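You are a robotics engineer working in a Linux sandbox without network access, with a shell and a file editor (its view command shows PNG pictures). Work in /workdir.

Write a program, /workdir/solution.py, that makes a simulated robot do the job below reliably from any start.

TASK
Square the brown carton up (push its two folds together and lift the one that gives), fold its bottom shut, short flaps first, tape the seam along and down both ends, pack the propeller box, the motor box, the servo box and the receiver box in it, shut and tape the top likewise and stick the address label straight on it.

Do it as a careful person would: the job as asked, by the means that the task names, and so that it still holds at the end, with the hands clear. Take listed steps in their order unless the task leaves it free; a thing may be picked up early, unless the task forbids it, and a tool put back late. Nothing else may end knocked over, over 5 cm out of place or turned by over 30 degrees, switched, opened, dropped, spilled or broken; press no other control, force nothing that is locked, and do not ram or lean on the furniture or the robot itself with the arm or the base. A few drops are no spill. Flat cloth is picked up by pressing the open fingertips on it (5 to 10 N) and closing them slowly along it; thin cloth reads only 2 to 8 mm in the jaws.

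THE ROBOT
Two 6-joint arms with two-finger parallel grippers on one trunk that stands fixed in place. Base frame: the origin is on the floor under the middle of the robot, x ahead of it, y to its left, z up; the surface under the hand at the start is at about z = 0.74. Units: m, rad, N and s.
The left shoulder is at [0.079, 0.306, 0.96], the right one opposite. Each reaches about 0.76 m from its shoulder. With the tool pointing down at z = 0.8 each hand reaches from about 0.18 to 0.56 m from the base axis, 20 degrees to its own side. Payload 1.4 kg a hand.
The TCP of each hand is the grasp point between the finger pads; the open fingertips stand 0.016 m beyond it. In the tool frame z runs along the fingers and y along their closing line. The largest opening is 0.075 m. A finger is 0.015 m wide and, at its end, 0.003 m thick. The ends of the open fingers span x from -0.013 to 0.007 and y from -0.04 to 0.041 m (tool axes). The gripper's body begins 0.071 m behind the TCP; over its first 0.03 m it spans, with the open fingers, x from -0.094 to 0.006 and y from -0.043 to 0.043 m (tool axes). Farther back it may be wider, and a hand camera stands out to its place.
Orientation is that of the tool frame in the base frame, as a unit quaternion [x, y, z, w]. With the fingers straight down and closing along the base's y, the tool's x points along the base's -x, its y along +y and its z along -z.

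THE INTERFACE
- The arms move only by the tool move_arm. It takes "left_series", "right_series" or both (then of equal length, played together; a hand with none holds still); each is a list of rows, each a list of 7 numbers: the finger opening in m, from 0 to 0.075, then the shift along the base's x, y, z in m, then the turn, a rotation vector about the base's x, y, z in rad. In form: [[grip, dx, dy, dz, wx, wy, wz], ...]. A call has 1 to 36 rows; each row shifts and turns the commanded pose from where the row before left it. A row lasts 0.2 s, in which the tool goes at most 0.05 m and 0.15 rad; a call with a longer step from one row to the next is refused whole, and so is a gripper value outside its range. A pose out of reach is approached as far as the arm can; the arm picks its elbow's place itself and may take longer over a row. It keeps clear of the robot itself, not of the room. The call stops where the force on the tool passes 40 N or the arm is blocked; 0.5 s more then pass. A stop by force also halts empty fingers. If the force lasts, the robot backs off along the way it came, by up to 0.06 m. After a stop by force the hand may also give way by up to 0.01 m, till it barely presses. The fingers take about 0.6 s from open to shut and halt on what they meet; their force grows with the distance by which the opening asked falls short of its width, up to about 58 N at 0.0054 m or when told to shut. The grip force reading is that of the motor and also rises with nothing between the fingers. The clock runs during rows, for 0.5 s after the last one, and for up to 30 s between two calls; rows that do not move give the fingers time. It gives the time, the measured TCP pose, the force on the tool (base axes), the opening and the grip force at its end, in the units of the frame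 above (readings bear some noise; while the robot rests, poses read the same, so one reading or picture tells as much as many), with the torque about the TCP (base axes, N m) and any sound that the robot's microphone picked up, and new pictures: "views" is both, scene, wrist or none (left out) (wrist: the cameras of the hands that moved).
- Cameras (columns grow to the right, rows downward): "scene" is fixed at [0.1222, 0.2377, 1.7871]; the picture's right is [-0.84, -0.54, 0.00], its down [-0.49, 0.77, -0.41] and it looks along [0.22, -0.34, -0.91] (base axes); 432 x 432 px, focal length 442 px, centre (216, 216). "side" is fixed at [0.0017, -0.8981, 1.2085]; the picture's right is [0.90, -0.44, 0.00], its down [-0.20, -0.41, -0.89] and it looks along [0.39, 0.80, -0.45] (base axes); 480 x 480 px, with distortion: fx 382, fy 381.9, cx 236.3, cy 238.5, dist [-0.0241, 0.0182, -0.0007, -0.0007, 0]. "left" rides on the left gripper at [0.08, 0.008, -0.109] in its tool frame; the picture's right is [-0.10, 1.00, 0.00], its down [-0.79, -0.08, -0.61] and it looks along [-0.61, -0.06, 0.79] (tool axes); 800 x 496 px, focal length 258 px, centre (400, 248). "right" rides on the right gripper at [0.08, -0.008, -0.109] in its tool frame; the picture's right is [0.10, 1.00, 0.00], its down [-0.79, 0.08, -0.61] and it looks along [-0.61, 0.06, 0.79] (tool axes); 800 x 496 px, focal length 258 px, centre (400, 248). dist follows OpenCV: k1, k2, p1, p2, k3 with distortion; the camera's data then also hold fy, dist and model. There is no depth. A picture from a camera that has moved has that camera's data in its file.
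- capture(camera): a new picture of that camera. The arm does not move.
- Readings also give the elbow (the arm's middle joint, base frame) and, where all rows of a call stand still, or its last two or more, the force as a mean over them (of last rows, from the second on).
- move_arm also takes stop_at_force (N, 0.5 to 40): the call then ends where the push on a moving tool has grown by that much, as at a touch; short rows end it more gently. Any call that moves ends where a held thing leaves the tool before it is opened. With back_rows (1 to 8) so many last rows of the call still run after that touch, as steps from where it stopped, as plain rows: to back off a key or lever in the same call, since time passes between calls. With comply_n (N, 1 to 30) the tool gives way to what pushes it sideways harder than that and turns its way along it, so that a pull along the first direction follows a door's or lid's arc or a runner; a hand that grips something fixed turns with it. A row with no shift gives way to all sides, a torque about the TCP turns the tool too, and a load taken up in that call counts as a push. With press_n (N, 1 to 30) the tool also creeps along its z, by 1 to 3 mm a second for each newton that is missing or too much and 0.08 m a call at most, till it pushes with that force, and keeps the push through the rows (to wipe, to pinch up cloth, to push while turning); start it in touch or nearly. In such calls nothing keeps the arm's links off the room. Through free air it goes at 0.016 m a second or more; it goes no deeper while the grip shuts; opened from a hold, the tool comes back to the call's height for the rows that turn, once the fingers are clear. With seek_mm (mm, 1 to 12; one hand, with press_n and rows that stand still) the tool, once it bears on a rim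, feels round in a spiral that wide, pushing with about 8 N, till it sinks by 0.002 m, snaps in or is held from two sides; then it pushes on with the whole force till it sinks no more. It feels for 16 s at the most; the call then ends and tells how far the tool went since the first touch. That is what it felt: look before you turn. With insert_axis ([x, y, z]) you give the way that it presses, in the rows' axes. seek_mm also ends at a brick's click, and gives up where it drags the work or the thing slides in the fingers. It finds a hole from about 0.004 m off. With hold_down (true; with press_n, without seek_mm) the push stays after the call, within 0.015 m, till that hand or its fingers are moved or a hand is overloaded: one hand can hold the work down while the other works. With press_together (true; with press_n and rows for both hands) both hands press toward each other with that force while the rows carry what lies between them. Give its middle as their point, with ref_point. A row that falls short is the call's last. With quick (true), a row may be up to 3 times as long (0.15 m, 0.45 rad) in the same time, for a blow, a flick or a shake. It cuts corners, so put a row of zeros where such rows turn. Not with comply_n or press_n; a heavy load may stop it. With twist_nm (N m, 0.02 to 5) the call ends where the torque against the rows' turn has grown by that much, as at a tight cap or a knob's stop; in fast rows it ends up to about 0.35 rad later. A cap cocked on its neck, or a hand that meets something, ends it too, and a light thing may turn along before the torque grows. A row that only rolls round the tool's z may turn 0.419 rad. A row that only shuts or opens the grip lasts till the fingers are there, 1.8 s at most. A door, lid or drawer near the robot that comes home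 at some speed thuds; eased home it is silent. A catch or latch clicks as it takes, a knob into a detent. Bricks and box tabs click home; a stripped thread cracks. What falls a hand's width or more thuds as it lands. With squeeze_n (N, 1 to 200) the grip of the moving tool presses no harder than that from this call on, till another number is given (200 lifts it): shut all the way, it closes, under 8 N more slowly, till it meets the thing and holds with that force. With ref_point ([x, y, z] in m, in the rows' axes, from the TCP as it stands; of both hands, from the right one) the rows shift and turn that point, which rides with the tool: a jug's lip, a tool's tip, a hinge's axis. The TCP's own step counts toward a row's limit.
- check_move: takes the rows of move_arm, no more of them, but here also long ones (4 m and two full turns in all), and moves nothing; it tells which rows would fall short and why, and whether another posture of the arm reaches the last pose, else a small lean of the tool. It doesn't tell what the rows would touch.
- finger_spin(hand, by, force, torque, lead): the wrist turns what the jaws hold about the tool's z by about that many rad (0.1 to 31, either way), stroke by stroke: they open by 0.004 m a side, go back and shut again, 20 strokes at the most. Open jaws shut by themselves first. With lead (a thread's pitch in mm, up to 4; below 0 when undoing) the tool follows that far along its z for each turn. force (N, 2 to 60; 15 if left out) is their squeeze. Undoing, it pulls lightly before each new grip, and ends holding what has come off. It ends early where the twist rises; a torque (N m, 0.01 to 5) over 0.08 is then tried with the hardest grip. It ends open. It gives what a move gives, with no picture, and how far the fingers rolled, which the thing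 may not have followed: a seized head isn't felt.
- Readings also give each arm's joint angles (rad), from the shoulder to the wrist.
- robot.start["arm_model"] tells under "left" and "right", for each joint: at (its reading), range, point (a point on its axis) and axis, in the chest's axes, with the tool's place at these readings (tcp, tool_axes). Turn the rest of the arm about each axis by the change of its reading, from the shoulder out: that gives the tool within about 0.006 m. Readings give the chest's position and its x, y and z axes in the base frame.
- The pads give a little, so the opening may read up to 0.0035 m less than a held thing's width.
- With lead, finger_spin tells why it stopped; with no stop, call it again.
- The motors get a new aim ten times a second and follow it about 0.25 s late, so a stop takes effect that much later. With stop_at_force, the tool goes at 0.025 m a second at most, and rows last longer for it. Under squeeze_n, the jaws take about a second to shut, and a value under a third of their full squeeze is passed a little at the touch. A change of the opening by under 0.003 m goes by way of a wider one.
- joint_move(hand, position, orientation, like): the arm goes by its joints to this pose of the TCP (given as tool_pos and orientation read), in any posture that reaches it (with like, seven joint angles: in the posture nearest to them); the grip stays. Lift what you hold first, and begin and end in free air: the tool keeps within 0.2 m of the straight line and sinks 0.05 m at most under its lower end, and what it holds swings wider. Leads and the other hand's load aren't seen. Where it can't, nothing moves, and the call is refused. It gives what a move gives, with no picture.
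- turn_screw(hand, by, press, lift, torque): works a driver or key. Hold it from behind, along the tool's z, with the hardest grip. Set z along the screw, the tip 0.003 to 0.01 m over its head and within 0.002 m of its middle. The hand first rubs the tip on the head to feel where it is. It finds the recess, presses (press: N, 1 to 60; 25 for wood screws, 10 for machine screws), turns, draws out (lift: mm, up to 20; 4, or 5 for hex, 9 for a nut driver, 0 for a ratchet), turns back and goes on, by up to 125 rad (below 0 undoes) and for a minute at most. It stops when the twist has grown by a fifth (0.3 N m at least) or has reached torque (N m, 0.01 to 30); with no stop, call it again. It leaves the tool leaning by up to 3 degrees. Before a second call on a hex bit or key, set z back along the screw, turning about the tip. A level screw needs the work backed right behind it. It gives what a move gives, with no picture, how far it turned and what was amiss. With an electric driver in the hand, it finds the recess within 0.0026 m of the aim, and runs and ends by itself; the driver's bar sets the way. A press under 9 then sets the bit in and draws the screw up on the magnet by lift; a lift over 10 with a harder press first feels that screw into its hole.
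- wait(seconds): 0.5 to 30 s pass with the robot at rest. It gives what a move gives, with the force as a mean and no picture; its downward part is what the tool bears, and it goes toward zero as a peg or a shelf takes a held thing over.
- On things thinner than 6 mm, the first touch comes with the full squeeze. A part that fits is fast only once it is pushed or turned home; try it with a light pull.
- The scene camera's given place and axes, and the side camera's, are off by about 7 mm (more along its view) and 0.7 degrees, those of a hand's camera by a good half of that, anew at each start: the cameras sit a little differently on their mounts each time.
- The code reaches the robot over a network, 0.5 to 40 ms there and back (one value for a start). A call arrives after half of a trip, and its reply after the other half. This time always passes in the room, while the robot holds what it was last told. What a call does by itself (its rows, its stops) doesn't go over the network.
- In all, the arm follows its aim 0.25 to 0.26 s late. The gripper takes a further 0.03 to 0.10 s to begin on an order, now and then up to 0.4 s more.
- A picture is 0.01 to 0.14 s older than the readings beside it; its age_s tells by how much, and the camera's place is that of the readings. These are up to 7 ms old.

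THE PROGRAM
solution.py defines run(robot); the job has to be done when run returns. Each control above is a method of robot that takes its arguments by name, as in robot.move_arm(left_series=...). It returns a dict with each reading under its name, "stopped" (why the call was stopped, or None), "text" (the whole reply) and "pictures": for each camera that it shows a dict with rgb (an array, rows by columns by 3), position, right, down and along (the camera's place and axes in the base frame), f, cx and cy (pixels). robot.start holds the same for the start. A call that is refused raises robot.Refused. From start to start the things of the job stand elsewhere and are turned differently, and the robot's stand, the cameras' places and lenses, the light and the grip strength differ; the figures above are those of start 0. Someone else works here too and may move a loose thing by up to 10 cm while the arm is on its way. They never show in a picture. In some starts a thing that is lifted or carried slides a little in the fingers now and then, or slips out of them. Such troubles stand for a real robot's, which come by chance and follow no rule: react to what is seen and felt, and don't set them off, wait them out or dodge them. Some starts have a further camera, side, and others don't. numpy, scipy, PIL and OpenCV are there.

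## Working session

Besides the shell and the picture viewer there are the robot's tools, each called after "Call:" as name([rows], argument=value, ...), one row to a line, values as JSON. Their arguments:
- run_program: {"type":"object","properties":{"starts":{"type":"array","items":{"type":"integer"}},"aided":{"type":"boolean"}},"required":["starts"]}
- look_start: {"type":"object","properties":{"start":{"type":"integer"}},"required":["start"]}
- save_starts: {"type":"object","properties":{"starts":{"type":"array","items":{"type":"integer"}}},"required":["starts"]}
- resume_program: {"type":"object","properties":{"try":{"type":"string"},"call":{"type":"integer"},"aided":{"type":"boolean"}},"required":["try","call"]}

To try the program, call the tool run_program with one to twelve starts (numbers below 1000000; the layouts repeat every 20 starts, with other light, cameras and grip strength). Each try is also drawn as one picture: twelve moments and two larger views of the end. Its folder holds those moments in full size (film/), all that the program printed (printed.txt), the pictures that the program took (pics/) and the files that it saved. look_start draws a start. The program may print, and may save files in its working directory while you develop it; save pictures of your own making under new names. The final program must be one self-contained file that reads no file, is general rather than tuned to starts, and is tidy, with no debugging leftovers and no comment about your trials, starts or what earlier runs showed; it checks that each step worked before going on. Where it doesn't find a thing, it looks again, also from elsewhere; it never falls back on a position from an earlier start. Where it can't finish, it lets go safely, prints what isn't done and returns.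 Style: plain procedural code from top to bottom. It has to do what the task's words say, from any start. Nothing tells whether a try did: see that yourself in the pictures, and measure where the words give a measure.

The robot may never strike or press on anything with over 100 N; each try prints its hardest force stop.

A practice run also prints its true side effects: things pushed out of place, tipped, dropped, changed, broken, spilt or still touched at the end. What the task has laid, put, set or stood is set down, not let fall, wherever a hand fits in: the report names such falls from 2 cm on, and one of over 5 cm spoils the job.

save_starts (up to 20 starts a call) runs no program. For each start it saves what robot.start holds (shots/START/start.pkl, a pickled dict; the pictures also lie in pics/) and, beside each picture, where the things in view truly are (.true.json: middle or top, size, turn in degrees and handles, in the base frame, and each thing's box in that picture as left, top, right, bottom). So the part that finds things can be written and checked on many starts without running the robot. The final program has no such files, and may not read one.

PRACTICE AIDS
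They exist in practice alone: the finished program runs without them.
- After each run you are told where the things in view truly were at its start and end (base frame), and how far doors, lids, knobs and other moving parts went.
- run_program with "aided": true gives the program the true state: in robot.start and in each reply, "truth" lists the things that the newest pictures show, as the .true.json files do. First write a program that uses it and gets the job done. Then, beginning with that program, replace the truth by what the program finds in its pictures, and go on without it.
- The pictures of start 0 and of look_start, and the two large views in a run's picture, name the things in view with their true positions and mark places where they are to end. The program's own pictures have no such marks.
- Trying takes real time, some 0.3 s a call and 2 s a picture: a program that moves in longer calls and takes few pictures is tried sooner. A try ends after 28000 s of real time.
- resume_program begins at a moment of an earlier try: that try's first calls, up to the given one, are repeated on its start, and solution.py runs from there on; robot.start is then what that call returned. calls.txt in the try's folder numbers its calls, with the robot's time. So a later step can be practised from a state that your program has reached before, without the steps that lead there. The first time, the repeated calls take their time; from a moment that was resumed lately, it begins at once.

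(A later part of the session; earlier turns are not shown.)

```bash
cd /workdir/dev; ls; grep -n "^def " tape.py main.py; sed -n '/^def put_away/,/^def /p' tape.py; cat main.py
```

```text
D
G
L
V
__pycache__
body.py
build.py
cam.py
carry.py
clear.py
core.py
data.py
data2.py
devtools.py
dry.py
e.py
ed.py
fit.py
flaps.py
fmt.py
handle.py
label.py
main.py
mont.py
motion.py
off.py
old
pack.py
plan.py
rd.py
rect.py
see.py
survey.py
t_1.py
t_141.py
t_2.py
t_arms.py
t_bf.py
t_box.py
t_cal.py
t_cal3.py
t_cal4.py
t_cal5.py
t_cal6.py
t_cfit.py
t_cfit2.py
t_clamp.py
t_climb.py
t_col.py
t_col2.py
t_elb.py
t_flap.py
t_flat.py
t_fold.py
t_fric.py
t_gr.py
t_gun.py
t_gun2.py
t_gun3.py
t_gunfit.py
t_h2.py
t_held.py
t_hold.py
t_hold2.py
t_hold3.py
t_hyp.py
t_jump.py
t_lab.py
t_lay.py
t_leaf.py
t_leaf2.py
t_leaf3.py
t_lint.py
t_log.py
t_long.py
t_map.py
t_mv.py
t_pack.py
t_piv.py
t_pose.py
t_pose2.py
t_pose3.py
t_pose4.py
t_prop.py
t_roll.py
t_roll2.py
t_see.py
t_sf.py
t_short.py
t_short2.py
t_slip.py
t_st.py
t_sv.py
t_sv2.py
t_sv3.py
t_sv4.py
t_sv5.py
t_sv6.py
t_sv7.py
t_sv8.py
t_sv9.py
t_tab.py
t_tape.py
t_tint.py
t_top.py
t_tum.py
t_tum2.py
t_vp.py
t_work.py
t_x.py
t_y.py
t_y2.py
t_z.py
tape.py
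tt.py
ver.py
wrap.py
tape.py:6:def gun_grip():
tape.py:11:def grip_is_good():
tape.py:21:def gun_at(F, y, z, angle):
tape.py:27:def on_lid(F, point, R, slant=0):
tape.py:32:def press_down(place, height, opening, push):
tape.py:38:def let_up(place):
tape.py:43:def roller_aim(F, y, z, facing, angle, push, off=0):
tape.py:52:def roll(F, *steps, speed=0.04):
tape.py:62:def tape_on(F, top):
tape.py:93:def plan_left_end(F, up):
tape.py:118:def tape_off(F, top):
tape.py:146:def tape_share(views, points, across, normal):
tape.py:157:def taped():
tape.py:179:def tape_seam():
tape.py:187:def sealed():
main.py:4:def patch(place, half_x, half_y):
main.py:8:def along(place, y):
main.py:12:def plan_work():
main.py:23:def keep_free(opening):
main.py:36:def needs_drag():
main.py:40:def upright():
main.py:44:def make_room(opening):
main.py:55:def look_round():
main.py:68:def square_up():
main.py:83:def off_spot():
main.py:88:def to_work_spot():
main.py:99:def stand_up():
main.py:106:def short_flaps():
main.py:113:def long_flaps():
main.py:120:def tape():
main.py:129:def turn_over():
main.py:138:def pack_boxes():
main.py:146:def withdraw(hand):
main.py:160:def rest(hand):
main.py:169:def back_off():
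main.py:179:def attempt(step, tries):
main.py:195:def let_go():
main.py:208:def run(robot):
from label import *


def patch(place, half_x, half_y):
    return block(frame(*place), (-half_x, -half_y, 0), (half_x, half_y, 0.1))


def along(place, y):
    return place_of(frame(*place) @ pose(y * Y))


def plan_work():
    """Choose where the flat carton is opened, where it then lies, where it is stood up and where it is worked on."""
    (x, y, yaw), first = S["carton"][:3], S["first"]
    opened = np.array([x, y, yaw])
    if carton_faces(S["carton"])[..., 0].min() < 0.175:
        opened[[0, 2]] = max(x, 0.355), np.clip(yaw, -8 * DEGREE, 3 * DEGREE)
    work = np.array([np.interp(first[0], [0.31, 0.33, 0.44, 0.54], [0.373, 0.39, 0.39, 0.49]), np.clip(first[1], -0.155, -0.125), 32 * DEGREE])
    S["places"] = dict(opened=opened, lying=along(opened, WIDE / 2 - np.clip(y + 0.22, 0.05, 0.17)), work=work,
                       stood=work + (0, 0, -29 * DEGREE), tipped=work + (0, -0.025, -24 * DEGREE))


def keep_free(opening):
    """Note the room that the carton and the hands need, with or without what opening it takes."""
    at = S["places"]
    S["zones"] = [patch(at["work"], 0.09, END + 0.01)]
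    if not upright():
        S["zones"] += [patch(at["tipped"], 0.136, END), patch((at["tipped"] + at["work"]) / 2, 0.11, END), patch(along(at["tipped"], 0.15), 0.06, 0.03)]
    if opening:
        S["zones"] += [patch(place, 0.136, END) for place in (at["lying"], (at["lying"] + at["stood"]) / 2)] + [patch(at["stood"], 0.1, END)]
        S["zones"] += [patch(at["opened"], 0.136, 0.195)] * int(needs_drag())
        for flat in (frame(*S["carton"][:3]), frame(*at["opened"])):
            S["zones"] += [block(flat, (-0.02, 0.2, 0), (0.04, 0.24, 0.1)), block(flat, (-0.01, -0.265, 0), (0.09, -0.2, 0.1))]


def needs_drag():
    return shear() > 80 and carton_faces(S["carton"])[..., 0].min() < 0.175


def upright():
    return not lying() and S["carton"][8] > 0.8


def make_room(opening):
    """Move the loose things out of the room kept for the carton, and from where the carton would shut the right hand out."""
    keep_free(opening)
    for name in loose_things():
        T, size = where(name)
        clear = clearance(zones_for(name))(apply(T, footprint(name, size))).min()
        DBG[0]("room", name, clear)
        if clear < 0.006 or (opening and name in BOXES and T[1, 3] < -0.08 and not ready_holds(name, T, size, True)):
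            move(name, False)


def look_round():
    place, views = survey()
    S["first"] = place
    K = frame(*place)
    S["carton"] = np.r_[place, 88 * DEGREE, np.zeros(8), 1]
    expect()
    for names, near in ((["gun"], (0.05, -0.32, 0)), (["propeller box"], (0.19, 0, 0)), (["motor box", "servo box", "receiver box", "label"], (0.02, 0.34, 0))):
        views += find(names, apply(K, near))
    del S["world"]["unseen"]
    S["edges"] = table_edges(views)
    plan_work()


def square_up():
    if shear() > 80:
        plan_work()
    if needs_drag():
        make_room(True)
        drag(S["places"]["opened"])
    if shear() > 30:
        make_room(True)
        S["tries"] += 1
        open_up(np.clip(-apply(inv(bed()), frame(*S["places"]["lying"])[:3, 3])[1], 0, 0.17), (0.007, 0.0085, 0.01)[S["tries"] % 3])
    if 6 < shear() <= 30:
        bend_again()
    require(abs(shear()) < 9, "the carton does not stay square")


def off_spot():
    off = S["carton"][:3] - S["places"]["work"]
    return np.hypot(*off[:2]) > 0.035 or abs(off[2]) > 9 * DEGREE


def to_work_spot():
    """Bring the standing carton to where both hands get at it."""
    if off_spot():
        make_room(False)
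        if np.abs(flaps()[2:]).max() < 25:
            set_square(S["places"]["work"])
        else:
            clamp_and_carry(S["places"]["work"], False)
        require(not off_spot(), "the carton is not where it is worked on")


def stand_up():
    if lying():
        clamp_and_carry(S["places"]["stood"], True)
    require(not lying(), "the carton does not stand")
    to_work_spot()


def short_flaps():
    if flaps()[2:].min() < 35:
        to_work_spot()
        fold_short(*(((100, 135), (60, 80)) if upright() else ((150, 150), (88, 88))))
    require(flaps()[2:].min() > 35, "a short flap still stands up")


def long_flaps():
    if flaps()[:2].min() < 35:
        to_work_spot()
        fold_long(upright())
    require(flaps()[:2].min() > 35 and flaps()[2:].min() > 60, "the long flaps do not lie over the short ones")


def tape():
    if not sealed():
        to_work_spot()
        make_room(False)
        tape_seam()
        require(sealed(), "no whole strip covers the seam and both ends")
    S["strips"] = []


def turn_over():
    make_room(False)
    if not lying() and not upright():
        clamp_and_carry(S["places"]["tipped"], True)
    if lying():
        clamp_and_carry(S["places"]["work"] + (0.012, 0, 0), True)
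    require(upright(), "the carton does not stand on its bottom")


def pack_boxes():
    for name in BOXES:
        if name not in S["packed"]:
            to_work_spot()
            keep_free(False)
            pack(name)


def withdraw(hand):
    """Let go of what is only pinched, and draw the hand back and up from whatever it touches."""
    T = measured(hand)
    go(hand, T, speed=0.08)
    if not holding(hand) and not len(S["load"][hand]):
        go(hand, T, T, T, grip=min(OPEN, gap(hand) + 0.015))
    for away in (unit(1.5 * Z - T[:3, 2]), Z, unit(Z + X), X):
        if joints(hand, shifted(T, 0.06 * away))[1] > -0.02:
            go(hand, shifted(T, 0.06 * away), speed=0.06)
            break
    if np.any(np.greater(apart(as_read(hand), S["sent"][hand]), (0.012, 0.08))):
        S["sent"][hand] = as_read(hand)


def rest(hand):
    """Park the hand and give it that pose outright, since a stop leaves its aim in doubt."""
    park(hand)
    T = to_read(hand, parking(hand))
    S["reading"] = S["robot"].joint_move(hand=hand, position=T[:3, 3].tolist(), orientation=Rotation.from_matrix(T[:3, :3]).as_quat().tolist(),
                                         like=list(S["reading"][hand + "_joint angles"]))
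    S["sent"][hand] = T


def back_off():
    """Get both hands clear of whatever they touch."""
    for action in (withdraw, park, rest):
        for hand in HANDS:
            try:
                action(hand)
            except (Trouble, S["robot"].Refused) as trouble:
                print(f"While backing off: {trouble}")


def attempt(step, tries):
    """Try a step till it has worked, looking at the carton anew after each failure."""
    for k in range(tries):
        try:
            if k and "places" in S:
                see_carton()
                let_go()
            step()
            return True
        except (Trouble, S["robot"].Refused, ValueError, IndexError, cv2.error) as trouble:
            print(f"Trouble: {trouble}")
            DBG[0]("trouble")
            back_off()
    return False


def let_go():
    for hand in HANDS:
        if holding(hand):
            put_away(hand)
    park(*HANDS)


STEPS = (("find the things", look_round, 3), ("square the carton up", square_up, 5), ("stand it up", stand_up, 3),
         ("fold the bottom's short flaps", short_flaps, 3), ("fold the bottom's long flaps", long_flaps, 3), ("tape the bottom", tape, 8),
         ("turn the carton over", turn_over, 3), ("pack the boxes", pack_boxes, 8), ("fold the top's short flaps", short_flaps, 3),
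         ("fold the top's long flaps", long_flaps, 3), ("tape the top", tape, 8), ("stick the label on", stick_label, 3))


def run(robot):
    begin(robot)
    furnish()
    for k, (_, step, tries) in enumerate(STEPS):
        if not attempt(step, tries):
            print("Not done:", ", ".join(what for what, _, _ in STEPS[k:]))
            break
    attempt(let_go, 2)
    attempt(return_label, 2)
```

View /workdir/tmp/ver_084_a.png

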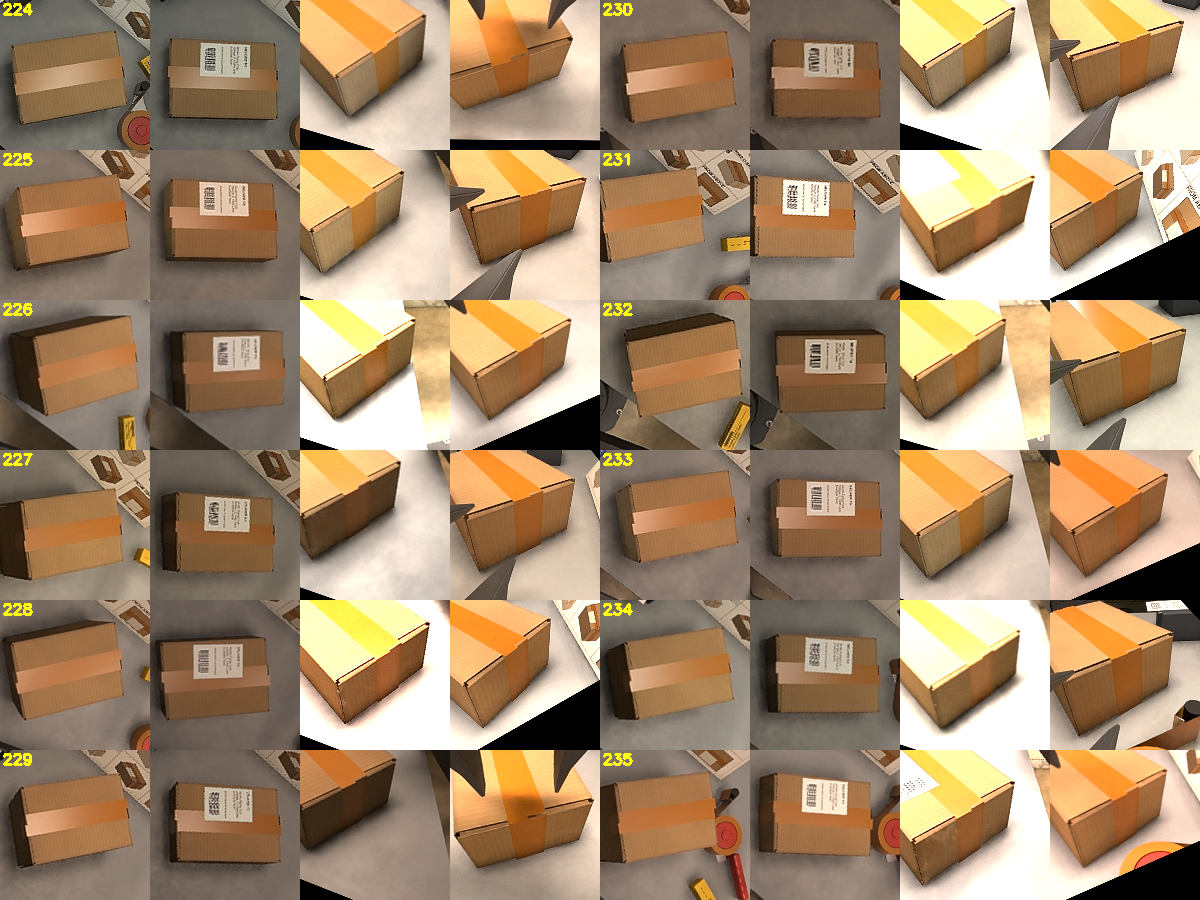

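View /workdir/runs/084_start234/film.png

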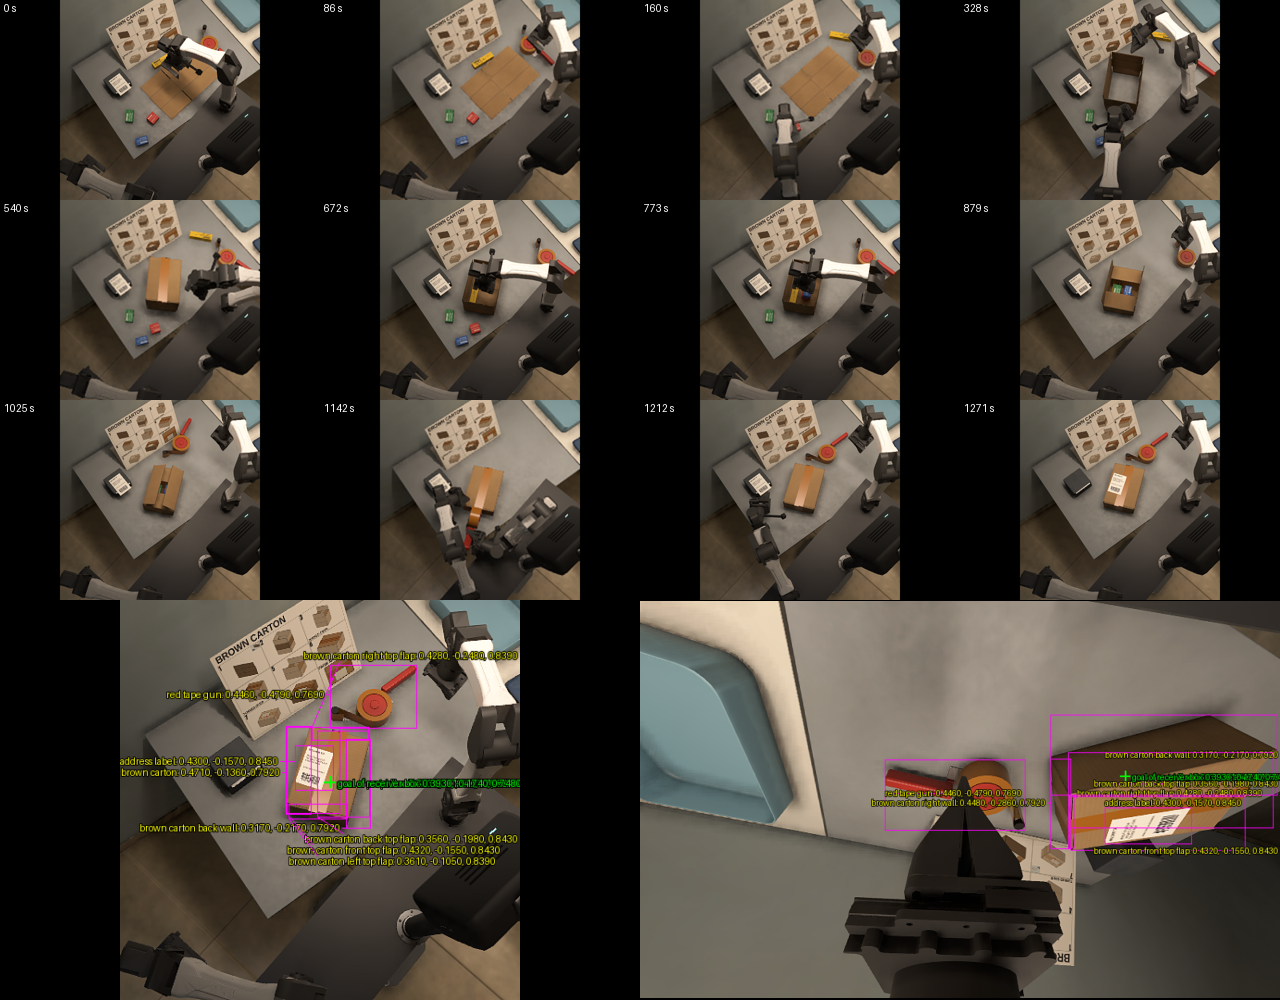

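```bash
cd /workdir/dev; cat handle.py; sed -n 1,200p tape.py
```

```text
from carry import *

FINGERS = 0.045
OUTER, INNER = TIP - FINGERS / 2 * Y, TIP + FINGERS / 2 * Y
FOLD = LONG / 2 + 0.002


def bed():
    """The frame of the wall on which the lying carton rests."""
    return carton_frame()[0] @ pose(WIDE / 2 * np.sin(S["carton"][3]) * Y)


def expect_opened(B, angle):
    """Believe that the carton lies on the wall at B with its side walls raised to this angle."""
    expect(place_of(B @ pose(-WIDE / 2 * np.cos(angle * DEGREE) * Y)), 90 - angle)


def leaning(B, y, z, lean, part=TIP, pitch=0):
    """The tool's pose with this part at y and z over the bed, its fingers leaning to the left and pitched ahead."""
    R = rot(X, lean) @ rot(Y, -pitch) @ aim(-Z, -X)
    return B @ pose([0, y, z] - R @ part, R)


def at_folds(B, angle, off=0, heights=(0, 0)):
    """The left fingertips at the fold on the table and the right ones at the fold that gives, raised to this angle."""
    at = lambda *values: np.interp(angle, [35, 60, 80, 90], values)
    _, y, z = rot(X, -angle) @ ((at(0, 0.002, 0.007, 0.011) - WIDE) * Y) - (FOLD + off) * Y
    return [leaning(B, FOLD + off, heights[0], at(-16, -24, -32, -32), TIP, S["pitch"][0]),
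            leaning(B, y, z + heights[1], at(30, 26, 16, 12), OUTER, S["pitch"][1] * at(1, 0.5, 0, 0))]


def choose_pitches(places, push):
    """Pitch each hand as little as keeps it in reach and clear of things at these beds and angles, and its aim off the stand."""
    def merit(k, pitch):
        S["pitch"] = pitch, pitch
        hand, poses = HANDS[k], [at_folds(B, angle, 0.012)[k] for B, angle in places]
        clear = min(gauge(hand, ("table", "carton", *HANDS))(*balls(hand, joints(hand, T)[0], k * FINGERS)).min() for T in poses)
        over_table = apply(poses[0], hand_body(hand, k * FINGERS))[:, 2].min() - TABLE
        pushing = bearing(hand, poses[0], (2 * k - 1) * push * places[0][0][:3, 1])
        off_stand = (clearance(S["world"]["stand"])(apply(pushing, PALM[:, :3])) - PALM[:, 3]).min()
        DBG[0]("merit", k, pitch, clear, over_table, off_stand)
        reach = min(joints(hand, T)[1] for T in poses)
        free = min(clear, 0.015) + 3 * min(over_table, 0.008) + 2 * min(off_stand, 0.015)
        return free + 0.1 * min(reach, 0.12) - 0.0001 * abs(pitch)

    S["pitch"] = [max(range(-24, 31, 6), key=lambda pitch: merit(k, pitch)) for k in (0, 1)]
    DBG[0]("pitch", S["pitch"])


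def push_folds(steps, heights, lead, speed):
    """Push the folds together through these steps of bed, angle, force and the two hands' lifts."""
    poses = []
    for B, angle, push, lifts in steps:
        left, right = (shifted(T, lead[h]) for h, T in zip(HANDS, at_folds(B, angle, 0, np.add(heights, lifts))))
        poses.append((bearing("left", left, -push * B[:3, 1] - 2 * Z * (not np.ravel(lifts)[0])), bearing("right", right, push * B[:3, 1] + Z * (angle > 5), OUTER)))
    go_both(*zip(*poses), speed=speed, spin=0.2)


def meet_folds(B, angle, height):
    """Feel for the table beside the folds and bring the fingertips to them. Gives their heights and the hands' leads."""
    def sink(off, heights, speed):
        goals = dict(zip(HANDS, at_folds(B, angle, off, heights)))
        go_both(*[[shifted(goals[h], lead[h])] for h in HANDS], speed=speed)
        return goals

    lead = {h: hover(h, T, grip) for h, T, grip in zip(HANDS, at_folds(B, angle, 0.012, (0.05, 0.05)), (0, FINGERS))}
    check_unmoved()
    lead = settle(sink(0.012, (0.014, 0.014), 0.06))
    aims = np.array([0.007, 0 if angle else 0.007])
    for _ in range(6):
        free = np.array([force("left")[2] < 12, force("right")[2] < 12 and not angle])
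        if free.any():
            aims -= 0.003 * free
            sink(0.012, aims, 0.03)
    heights = np.array([fingertip(measured("left"))[2] - TABLE + 0.0035, 0 if angle else apply(measured("right"), OUTER)[2] - TABLE + height])
    DBG[0]("table", heights - (0.0035, height))
    sink(0.012, heights + 0.003, 0.04)
    lead = settle(sink(0.004, heights, 0.04), 0.0008)
    return heights, {h: lead[h] + side * 0.002 * B[:3, 1] for h, side in zip(HANDS, (-1, 1))}


def drag(goal):
    """Slide the flat carton to this place."""
    start, end = bed(), frame(*goal) @ pose(WIDE / 2 * Y)
    choose_pitches([(start, 0), (end, 0)], 10)
    heights, lead = meet_folds(start, 0, 0.003)
    push_folds([(start, 0, 4, 0), (start, 0, 10, 0)], heights, lead, 0.04)
    expect(goal)
    push_folds([(end, 0, 10, 0), (end, 0, 0, 0)], heights, lead, 0.04)
    go_both(*zip(at_folds(end, 0, 0.012, heights + 0.004), at_folds(end, 0, 0.012, (0.05, 0.05))), speed=0.06)
    see_carton()


def on_top(B, angle, height, push=0):
    """The right fingertip on the upper wall, near its right end."""
    _, y, z = rot(X, -angle) @ (-WIDE * Y) + [0, 0.04 - LONG / 2, 0.007 + height]
    return bearing("right", leaning(B, y, z, 4, INNER), -push * Z, INNER)


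def bend_over(B, angle):
    """Press on the upper wall, take it along far past square and hold it there, so that the creases come to rest square."""
    go("right", on_top(B, angle, 0, 12), speed=0.04)
    height = (apply(measured("right"), INNER) - apply(on_top(B, angle, 0), INNER))[2]
    DBG[0]("height", height)
    expect_opened(B, 90)
    if max(apart(aimed("left"), parking("left"))) > 0.03:
        go("left", *[leaning(B, FOLD + y, z, -32, TIP, S["pitch"][0]) for y, z in ((0.02, 0.02), (0.035, 0.1))], speed=0.1)
        park("left")
    for angles, seconds in ((np.linspace(angle, 135, 8), 10), (np.linspace(135, 91, 7), 2)):
        go("right", *[on_top(B, a, height, np.interp(a, [105, 130], [11, 5])) for a in angles], speed=0.08)
        DBG[0]("show", "bent")
        pause(seconds)
    go("right", on_top(B, 91, height), on_top(B, 91, 0.05), speed=0.05)
    see_carton()


def bend_again():
    """Set the creases of a carton that stands open but not square."""
    B, angle = bed(), 90 - shear()
    hover("right", on_top(B, angle, 0.03), FINGERS)
    check_unmoved()
    bend_over(B, angle)


def open_up(shift, height):
    """Push the folds together and lift the one that gives, shift the open carton to the right, and set its creases."""
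    B, angle = bed(), 0 if shear() > 80 else 90 - shear()
    moved, reached = lambda part: B @ pose(-part * shift * Y), max(30, angle + 5)
    choose_pitches([(B, angle), (B, 60), (moved(1), 90)], 24)
    heights, lead = meet_folds(B, angle, height + WIDE * np.sin(max(0, 86 - shear()) * DEGREE))
    push_folds([(B, angle, 4, 0)], heights, lead, 0.05)
    if angle < 20:
        push_folds([(B, angle, 24, 0)], heights, lead, 0.05)
        push_folds([(B, angle, 24, (0, 0.012))], heights, lead, 0.03)
    heights[1], lead = 0.003, {h: np.zeros(3) for h in HANDS}
    push_folds([(B, a, push, 0) for a, push in ((8, 20), (12, 16), (20, 12)) if a > angle] + [(B, reached, 11 - reached / 15, 0)], heights, lead, 0.06)
    sunk = (apply(measured("right"), OUTER) - apply(at_folds(B, reached)[1], OUTER)) @ B[:3, 1]
    DBG[0]("sunk", sunk)
    if not -0.003 < sunk < 0.012:
        push_folds([(B, max(a, angle), push, 0) for a, push in ((20, 6), (8, 8), (0, 0))], heights, lead, 0.06)
        raise Trouble("the fold does not give")
    expect_opened(B, 30)
    push_folds([(B, max(a, reached), push, 0) for a, push in ((45, 6), (60, 4))], heights, lead, 0.06)
    push_folds([(moved(part), max(a, reached), push, 0.012) for part, a, push in ((0, 62, 4), (0.5, 70, 3), (1, 80, 2))], heights, lead, 0.06)
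    expect_opened(moved(1), 55)
    push_folds([(moved(1), 90, 2, 0.004)], heights, lead, 0.06)
    bend_over(moved(1), 90)


def clamp_axes(lean, pitch):
    n = rot(Y, pitch) @ Z
    b = np.radians(lean)
    return aim(n * np.sin(b) - Y * np.cos(b), n * np.cos(b) + Y * np.sin(b))


def clamp_and_carry(goal, tumble):
    """Take the carton by its ends and set it down at goal; with tumble, a quarter turn over, away from the robot."""
    start, before, shut = S["carton"][:3], 90 * lying(), flaps()[0] > 80
    corners = cuboid((-0.0885, -END, -0.0545 if S["carton"][8] > 0.8 else -0.136), (0.0885, END, 0.0545 if shut else 0.136))
    grasp, push = (-0.022 * Z, 14) if shut else (0 * Z, 12)
    lead, twist = np.zeros((2, 3)), np.zeros(3)

    def hands(t, lift, off=0):
        """From t = -1 to 0 the carton swings toward its new yaw, from 0 to 1 it goes to the goal."""
        F = frame(*(start + max(t, 0) * (goal - start))[:2], np.interp(t, [-1, 0, 1], [start[2], min(start[2], goal[2]), goal[2]]))
        yaw, tipped = np.degrees(place_of(F)[2]), 90 * max(t, 0) * tumble
        turned = rot(Y, before + tipped)
        middle = (lift - (corners @ turned[2]).min()) * Z + turned @ grasp
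        return (F @ tip(middle + (END + 0.0045 + off) * Y, clamp_axes(33, pitch + tipped)),
                tip(apply(F, middle - (END + 0.003 + off) * Y), axes(max(76, yaw + 55 - skew), min(58, 66 - yaw / 2), 80)), F[:3, 1])

    def carry(steps, force, speed):
        poses = [(bearing("left", pose(L[:3, 3] + lead[0], turn(twist) @ L[:3, :3]), -force * a), bearing("right", shifted(R, lead[1]), force * a))
                 for L, R, a in (hands(*step) for step in steps)]
        go_both(*zip(*poses), speed=speed, spin=5 * speed)
        L, R, a = hands(*steps[-1])
        miss = np.array([fingertip(T) - fingertip(measured(h)) for h, T in zip(HANDS, (L, R))])
        lead[:] += 0.6 * (miss - np.outer(miss @ a, a))
        twist[:] += 0.6 * rotvec(L[:3, :3] @ measured("left")[:3, :3].T)
        DBG[0]("carry", steps[-1], miss, (miss[0] - miss[1]) @ a)

    skew = 0
    for pitch in range(122, 155, 4) if tumble else (180,):
        if min(joints("left", hands(t, 0, off)[0])[1] for t, off in ((-1, 0.025), (0, 0))) > 0.1:
            break
    while skew < 20 and min(joints("right", bearing("right", R, push * a))[1] for _, R, a in (hands(t, 0.02) for t in (-1, 1))) < 0.06:
        skew += 4
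    ahead = {h: hover(h, T, OPEN * (h == "left")) for h, T in zip(HANDS, hands(-1, 0, 0.025))}
    check_unmoved()
    go_both(*[[shifted(T, ahead[h])] for h, T in zip(HANDS, hands(-1, 0, -0.003))], speed=0.04)
    carry([(-1, 0)], push, 0.04)
    if tumble and lying():
        expect(goal, -shear(), *np.degrees(S["carton"][[[9, 8, 10, 11], [5, 4, 6, 7]]]), False)
    else:
        expect(goal, lying=tumble or lying())
    carry([(-1, 0.02), (-0.5, 0.02), (0, 0.02)], push, 0.06)
    for part in np.linspace(0, 1, 10)[1:].reshape(3, 3):
        carry([(t, 0.025) for t in part], push, 0.08)
    carry([(1, 0.016)], push, 0.04)
    carry([(1, 0.007)], push, 0.04)
    carry([(1, 0.005)], 0, 0.04)
    go_both(*zip(hands(1, 0.005, 0.03)[:2]), speed=0.06)
    see_carton()


def pinch_pose(hand, F, top, off=0, bent=1):
    """The jaws round the upright short flap on this hand's side."""
    side, lean, slant = (1, 22, 18) if hand == "left" else (-1, 0, 38)
    return F @ pose([0, side * (LONG + BOARD) / 2, top + off] + rot(X, -lean * bent) @ (0.066 * Z), rot(X, -lean) @ axes(0, slant))


def set_square(goal):
    """Take the standing carton by its short flaps and set it down square at goal."""
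    start, (F, top) = S["carton"][:3], carton_frame()
    lead = {h: hover(h, pinch_pose(h, F, top, 0.06, 0.3), OPEN) for h in HANDS}
    check_unmoved()

    def hands(*steps, **options):
        go_both(*[[shifted(pinch_pose(h, frame(*(start + t * (goal - start))), top, off, bent), lead[h]) for t, off, bent in steps] for h in HANDS], **options)

    hands((0, 0, 0.3), speed=0.1)
    go("right", aimed("right"), grip=0, squeeze_n=200)
    hands((0, 0, 1), grips={"left": 0.02}, speed=0.04)
    go("left", aimed("left"), grip=0, squeeze_n=200)
    DBG[0]("pinched", np.array([gap(h) for h in HANDS]))
    require(min(gap(h) for h in HANDS) > 0.0008, "the jaws have missed a short flap")
    expect(goal, 0)
    hands(*[(t, 0.012, 1) for t in np.linspace(0, 1, 5)], speed=0.06, spin=0.3)
    lead = settle({h: pinch_pose(h, frame(*goal), top, 0.012) for h in HANDS})
    hands((1, -0.001, 1), speed=0.04)
    go("left", aimed("left"), grip=0.02)
    hands((1, -0.001, 0), speed=0.04)
    hands((1, -0.001, 0), grips={h: 0.06 for h in HANDS})
    hands((1, 0.06, 0), speed=0.1)
    see_carton()
from flaps import *

TAIL = 0.052


def gun_grip():
    """The tool's pose relative to the middle of the gun that it holds."""
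    return shifted(S["held"]["right"][2], -GUN_HEIGHT * Z)


def grip_is_good():
    """Look how the gun lies in the jaws, and allow for a small shift."""
    name, hold, grip = S["held"]["right"]
    hub = faces_of(name, None)[6:]
    shift, share, _ = fit_shape([look("right", False)], "red", lambda x: apply(measured("right") @ inv(grip), hub + x), np.zeros(3), [0.006] * 3)
    DBG[0]("grip", shift, share)
    S["held"]["right"] = name, hold, shifted(grip, -shift)
    return share > 0.5 and np.linalg.norm(shift) < 0.012


def gun_at(F, y, z, angle):
    """The gun's pose with its roller here in the seam's plane and its handle raised by this angle from the way it goes."""
    R = rot(X, angle) @ np.column_stack([-Y, Z, -X])
    return F @ pose([0, y, z] - R @ ROLLER, R)


def on_lid(F, point, R, slant=0):
    """A function that gives the left hand's aim for a height over this point of the carton, and a push on it."""
    return lambda height, push=0: bearing("left", F @ tip(point + (0.004 + height) * Z, R), push * (slant * F[:3, 1] - Z))


def press_down(place, height, opening, push):
    """Lower the left hand onto the carton's top till it bears on it with this force."""
    lead = hover("left", place(height), opening)
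    go("left", *[shifted(place(h, p), lead) for h, p in ((0.03, 0), (0.015, 4), (0, 5), (0, push))], speed=0.05)


def let_up(place):
    go("left", place(0.01), place(0.04), speed=0.1)
    park("left")


def roller_aim(F, y, z, facing, angle, push, off=0):
    """The aim that presses the roller on this point of the carton, whose normal is tilted to the left by facing."""
    roller, middle = apply(inv(gun_grip()), [ROLLER, ROLL])
    normal = rot(X, -facing) @ Z
    T = gun_at(F, *([y, z] + (0.012 + off) * normal[1:]), angle) @ gun_grip()
    T = bearing("right", shifted(T, F[:3, :3] @ S["lead"]), 4.5 * Z, middle)
    return bearing("right", T, -push * F[:3, :3] @ normal, roller)


def roll(F, *steps, speed=0.04):
    """Take the roller through these steps, keeping it over the seam. Gives its place on the carton."""
    go("right", *[roller_aim(F, *step) for step in steps], speed=speed, spin=0.4)
    require(holding("right"), "the gun has slipped out")
    now = apply(inv(F) @ measured("right") @ inv(gun_grip()), ROLLER)
    S["lead"][0] -= 0.6 * now[0]
    DBG[0]("roll", steps[-1], now, S["lead"])
    return now


def tape_on(F, top):
    """Hold the flaps shut, start the tape on the right end and roll it up over the edge onto them."""
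    up, start = top + BOARD, top + BOARD - TAIL
    lead = S["lead"] = np.zeros(3)
    held = on_lid(F, np.array([0, 0.075, up]), axes(-90, 42, 0))
    travel("right", roller_aim(F, -END, start, -90, 120, 0, 0.032))
    check_unmoved()
    press_down(held, 0.06, 0.06, 13)
    if not grip_is_good():
        note_slide("right")
        let_up(held)
        put_away("right")
        raise Trouble("the gun has slid in the jaws")
    lead[2] = start - roll(F, (-END, start, -90, 120, 0, 0.018))[2]
    roll(F, (-END, start, -90, 120, 0, 0.008))
    roll(F, (-END, start, -90, 120, 8))
    DBG[0]("show", "tape starts")
    roll(F, (-END, start + 0.01, -90, 120, 8))
    S["heard"] = ""
    wall = roll(F, (-END, up - 0.02, -90, 120, 8))[1]
    require(any(roll(F, (-END, up + rise, -90, 112, 6))[1] > wall + 0.012 for rise in (-0.006, 0, 0.006, 0.012, 0.018, 0.024)),
            "the roller does not climb onto the carton")
    lead[2] = 0
    roll(F, (-END + 0.02, up, 0, 100, 0, 0.004))
    roll(F, (-END + 0.02, up, 0, 95, 0, -0.003), (-END + 0.024, up, 0, 90, 9))
    roll(F, (-0.07, up, 0, 82, 9))
    require(roll(F, (-0.04, up, 0, 80, 9))[1] > -0.07, "the roller does not run along the seam")
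    expect(upper=90)
    let_up(held)


def plan_left_end(F, up):
    """The gun's angle at the left end and the left hand's hold on the carton, such that the handle passes under the left arm."""
    def spheres(hand, poses):
        return [np.concatenate(part) for part in zip(*[balls(hand, joints(hand, to_read(hand, T))[0], 0.022 * (hand == "right")) for T in poses])]

    def between(a, b):
        return (np.linalg.norm(a[0][:, None] - b[0], axis=2) - a[1][:, None] - b[1]).min()

    from_things, from_beam, found = clearance(world_without("carton")), clearance([beam_and(0.018)]), []
    for low in (36, 32):
        steps = [(y, up, 0, low, 8) for y in (0.08, 0.1, END, END + 0.016)]
        steps += [(END, up - drop, 90, low, push, off)
                  for drop, push, off in ((0, 0, 0.026), (0.024, 0, 0.004), (0.03, 8, 0), (TAIL, 8, 0), (TAIL, 0, 0.004))]
        aims = [roller_aim(F, *step) for step in steps]
        rolling, waiting = spheres("right", aims), spheres("right", aims[::len(aims) - 1])
        for azimuth in (-125, -120, -115, -130):
            for lean in (51, 45, 58):
                held = on_lid(F, np.array([0.062, 0.078, up]), axes(azimuth, lean, -42), 0.15)
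                pressing, lifted = spheres("left", [held(0, 18)]), spheres("left", [held(0.01), held(0.04)])
                clear = [between(pressing, rolling), between(lifted, waiting), (from_things(pressing[0]) - pressing[1]).min() - 0.005,
                         0.1 * (min(joints("left", held(*at))[1] for at in ((0, 18), (0.04,))) - 0.03), (from_beam(rolling[0]) - rolling[1]).min() + (low == 36)]
                found.append((min(*clear, 0.008), low, held))
    return max(found, key=lambda f: f[0])[1:]


def tape_off(F, top):
    """Roll the tape on to the left end and down it, and cut it there."""
    up = top + BOARD
    low, held = plan_left_end(F, up)
    DBG[0]("left end", low, held(0)[:3, 2])
    roll(F, (0.02, up, 0, 60, 9))
    S["lead"][1] = 0.08 - roll(F, (0.08, up, 0, low, 8))[1]
    press_down(held, 0.04, 0, 18)
    level = roll(F, (0.095, up, 0, low, 8))[2]
    require(any(roll(F, (END + beyond, up, 0, low, 7, -0.002))[2] < level - 0.008 for beyond in (-0.008, 0, 0.008, 0.016, 0.024)), "the roller does not leave the top")
    edge, S["lead"][1] = level - 0.012, 0
    for off in (0.004, 0.014, 0.024):
        sag = edge - 0.024 - roll(F, (END, edge - 0.004, 90, low, 0, off + 0.012), (END, edge - 0.024, 90, low, 0, off))[2]
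        if sag > -0.008:
            break
    S["lead"][2] = sag
    roll(F, (END, edge - 0.024, 90, low, 0, -0.004), (END, edge - 0.028, 90, low, 8), speed=0.03)
    roll(F, (END, edge - 0.04, 90, low, 8), speed=0.03)
    torn = "snap" in S["heard"]
    tail = edge - roll(F, (END, edge - TAIL, 90, low, 8), speed=0.03)[2]
    S["strips"].append("flawed" if torn or tail < 0.03 else "whole")
    DBG[0]("show", "tape down")
    roll(F, (END, edge - TAIL, 90, low, 0, 0.004))
    let_up(held)
    roll(F, (END, edge - TAIL, 90, 66, 1))
    roll(F, (END, up - 0.04, 90, 66, 0, 0.06), (END, up + 0.06, 90, 70, 0, 0.06), speed=0.1)


def tape_share(views, points, across, normal):
    """How much of this line on the carton differs in colour from the card on both sides, or None if the views show too little."""
    strips, votes = points + np.array([-0.058, 0, 0.058])[:, None, None] * across, np.zeros(len(points))
    for view in views:
        if unit(view["T"][:3, 3] - points.mean(0)) @ normal > 0.45:
            redness = table_map(view, "redness", strips)
            if redness[::2].any():
                votes += (redness[1] != 0) * np.where(np.abs(redness[1] - np.median(redness[::2][redness[::2] != 0])) > 0.022, 1, -0.45)
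    return (votes[votes != 0] > 0).mean() if (votes != 0).mean() > 0.6 else None


def taped():
    """Look whether tape runs along the seam and down both ends."""
    views, (F, top) = see_carton(), carton_frame()
    stretches = [("right", np.linspace([0, -0.11, 0], [0, 0.11, 0], 24), Z)]
    stretches += [(hand, np.linspace([0, s * END, -0.012], [0, s * END, -0.03], 8), s * F[:3, 1]) for hand, s in zip(HANDS, (1, -1))]
    for hand, points, normal in stretches:
        points = apply(F, points + (top + BOARD) * Z)
        for k in range(4):
            share = tape_share(views, points, F[:3, 0], normal)
            DBG[0]("taped", normal, share)
            if (share or 0) > 0.7:
                break
            if k == 3 or (k and share is not None):
                return False
            travel(hand, vantage(hand, points.mean(0), 0.24, k, normal))
            views.append(look(hand))
            park(hand)
    S["guesses"] = []
    expect(upper=90)
    return True


def tape_seam():
    fetch("gun")
    F, top = carton_frame()
    tape_on(F, top)
    tape_off(F, top)
    put_away("right")


def sealed():
    """Whether a whole strip, or two flawed ones over each other, are seen to hold the flaps."""
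    return ("whole" in S["strips"] or len(S["strips"]) > 1) and taped()
```

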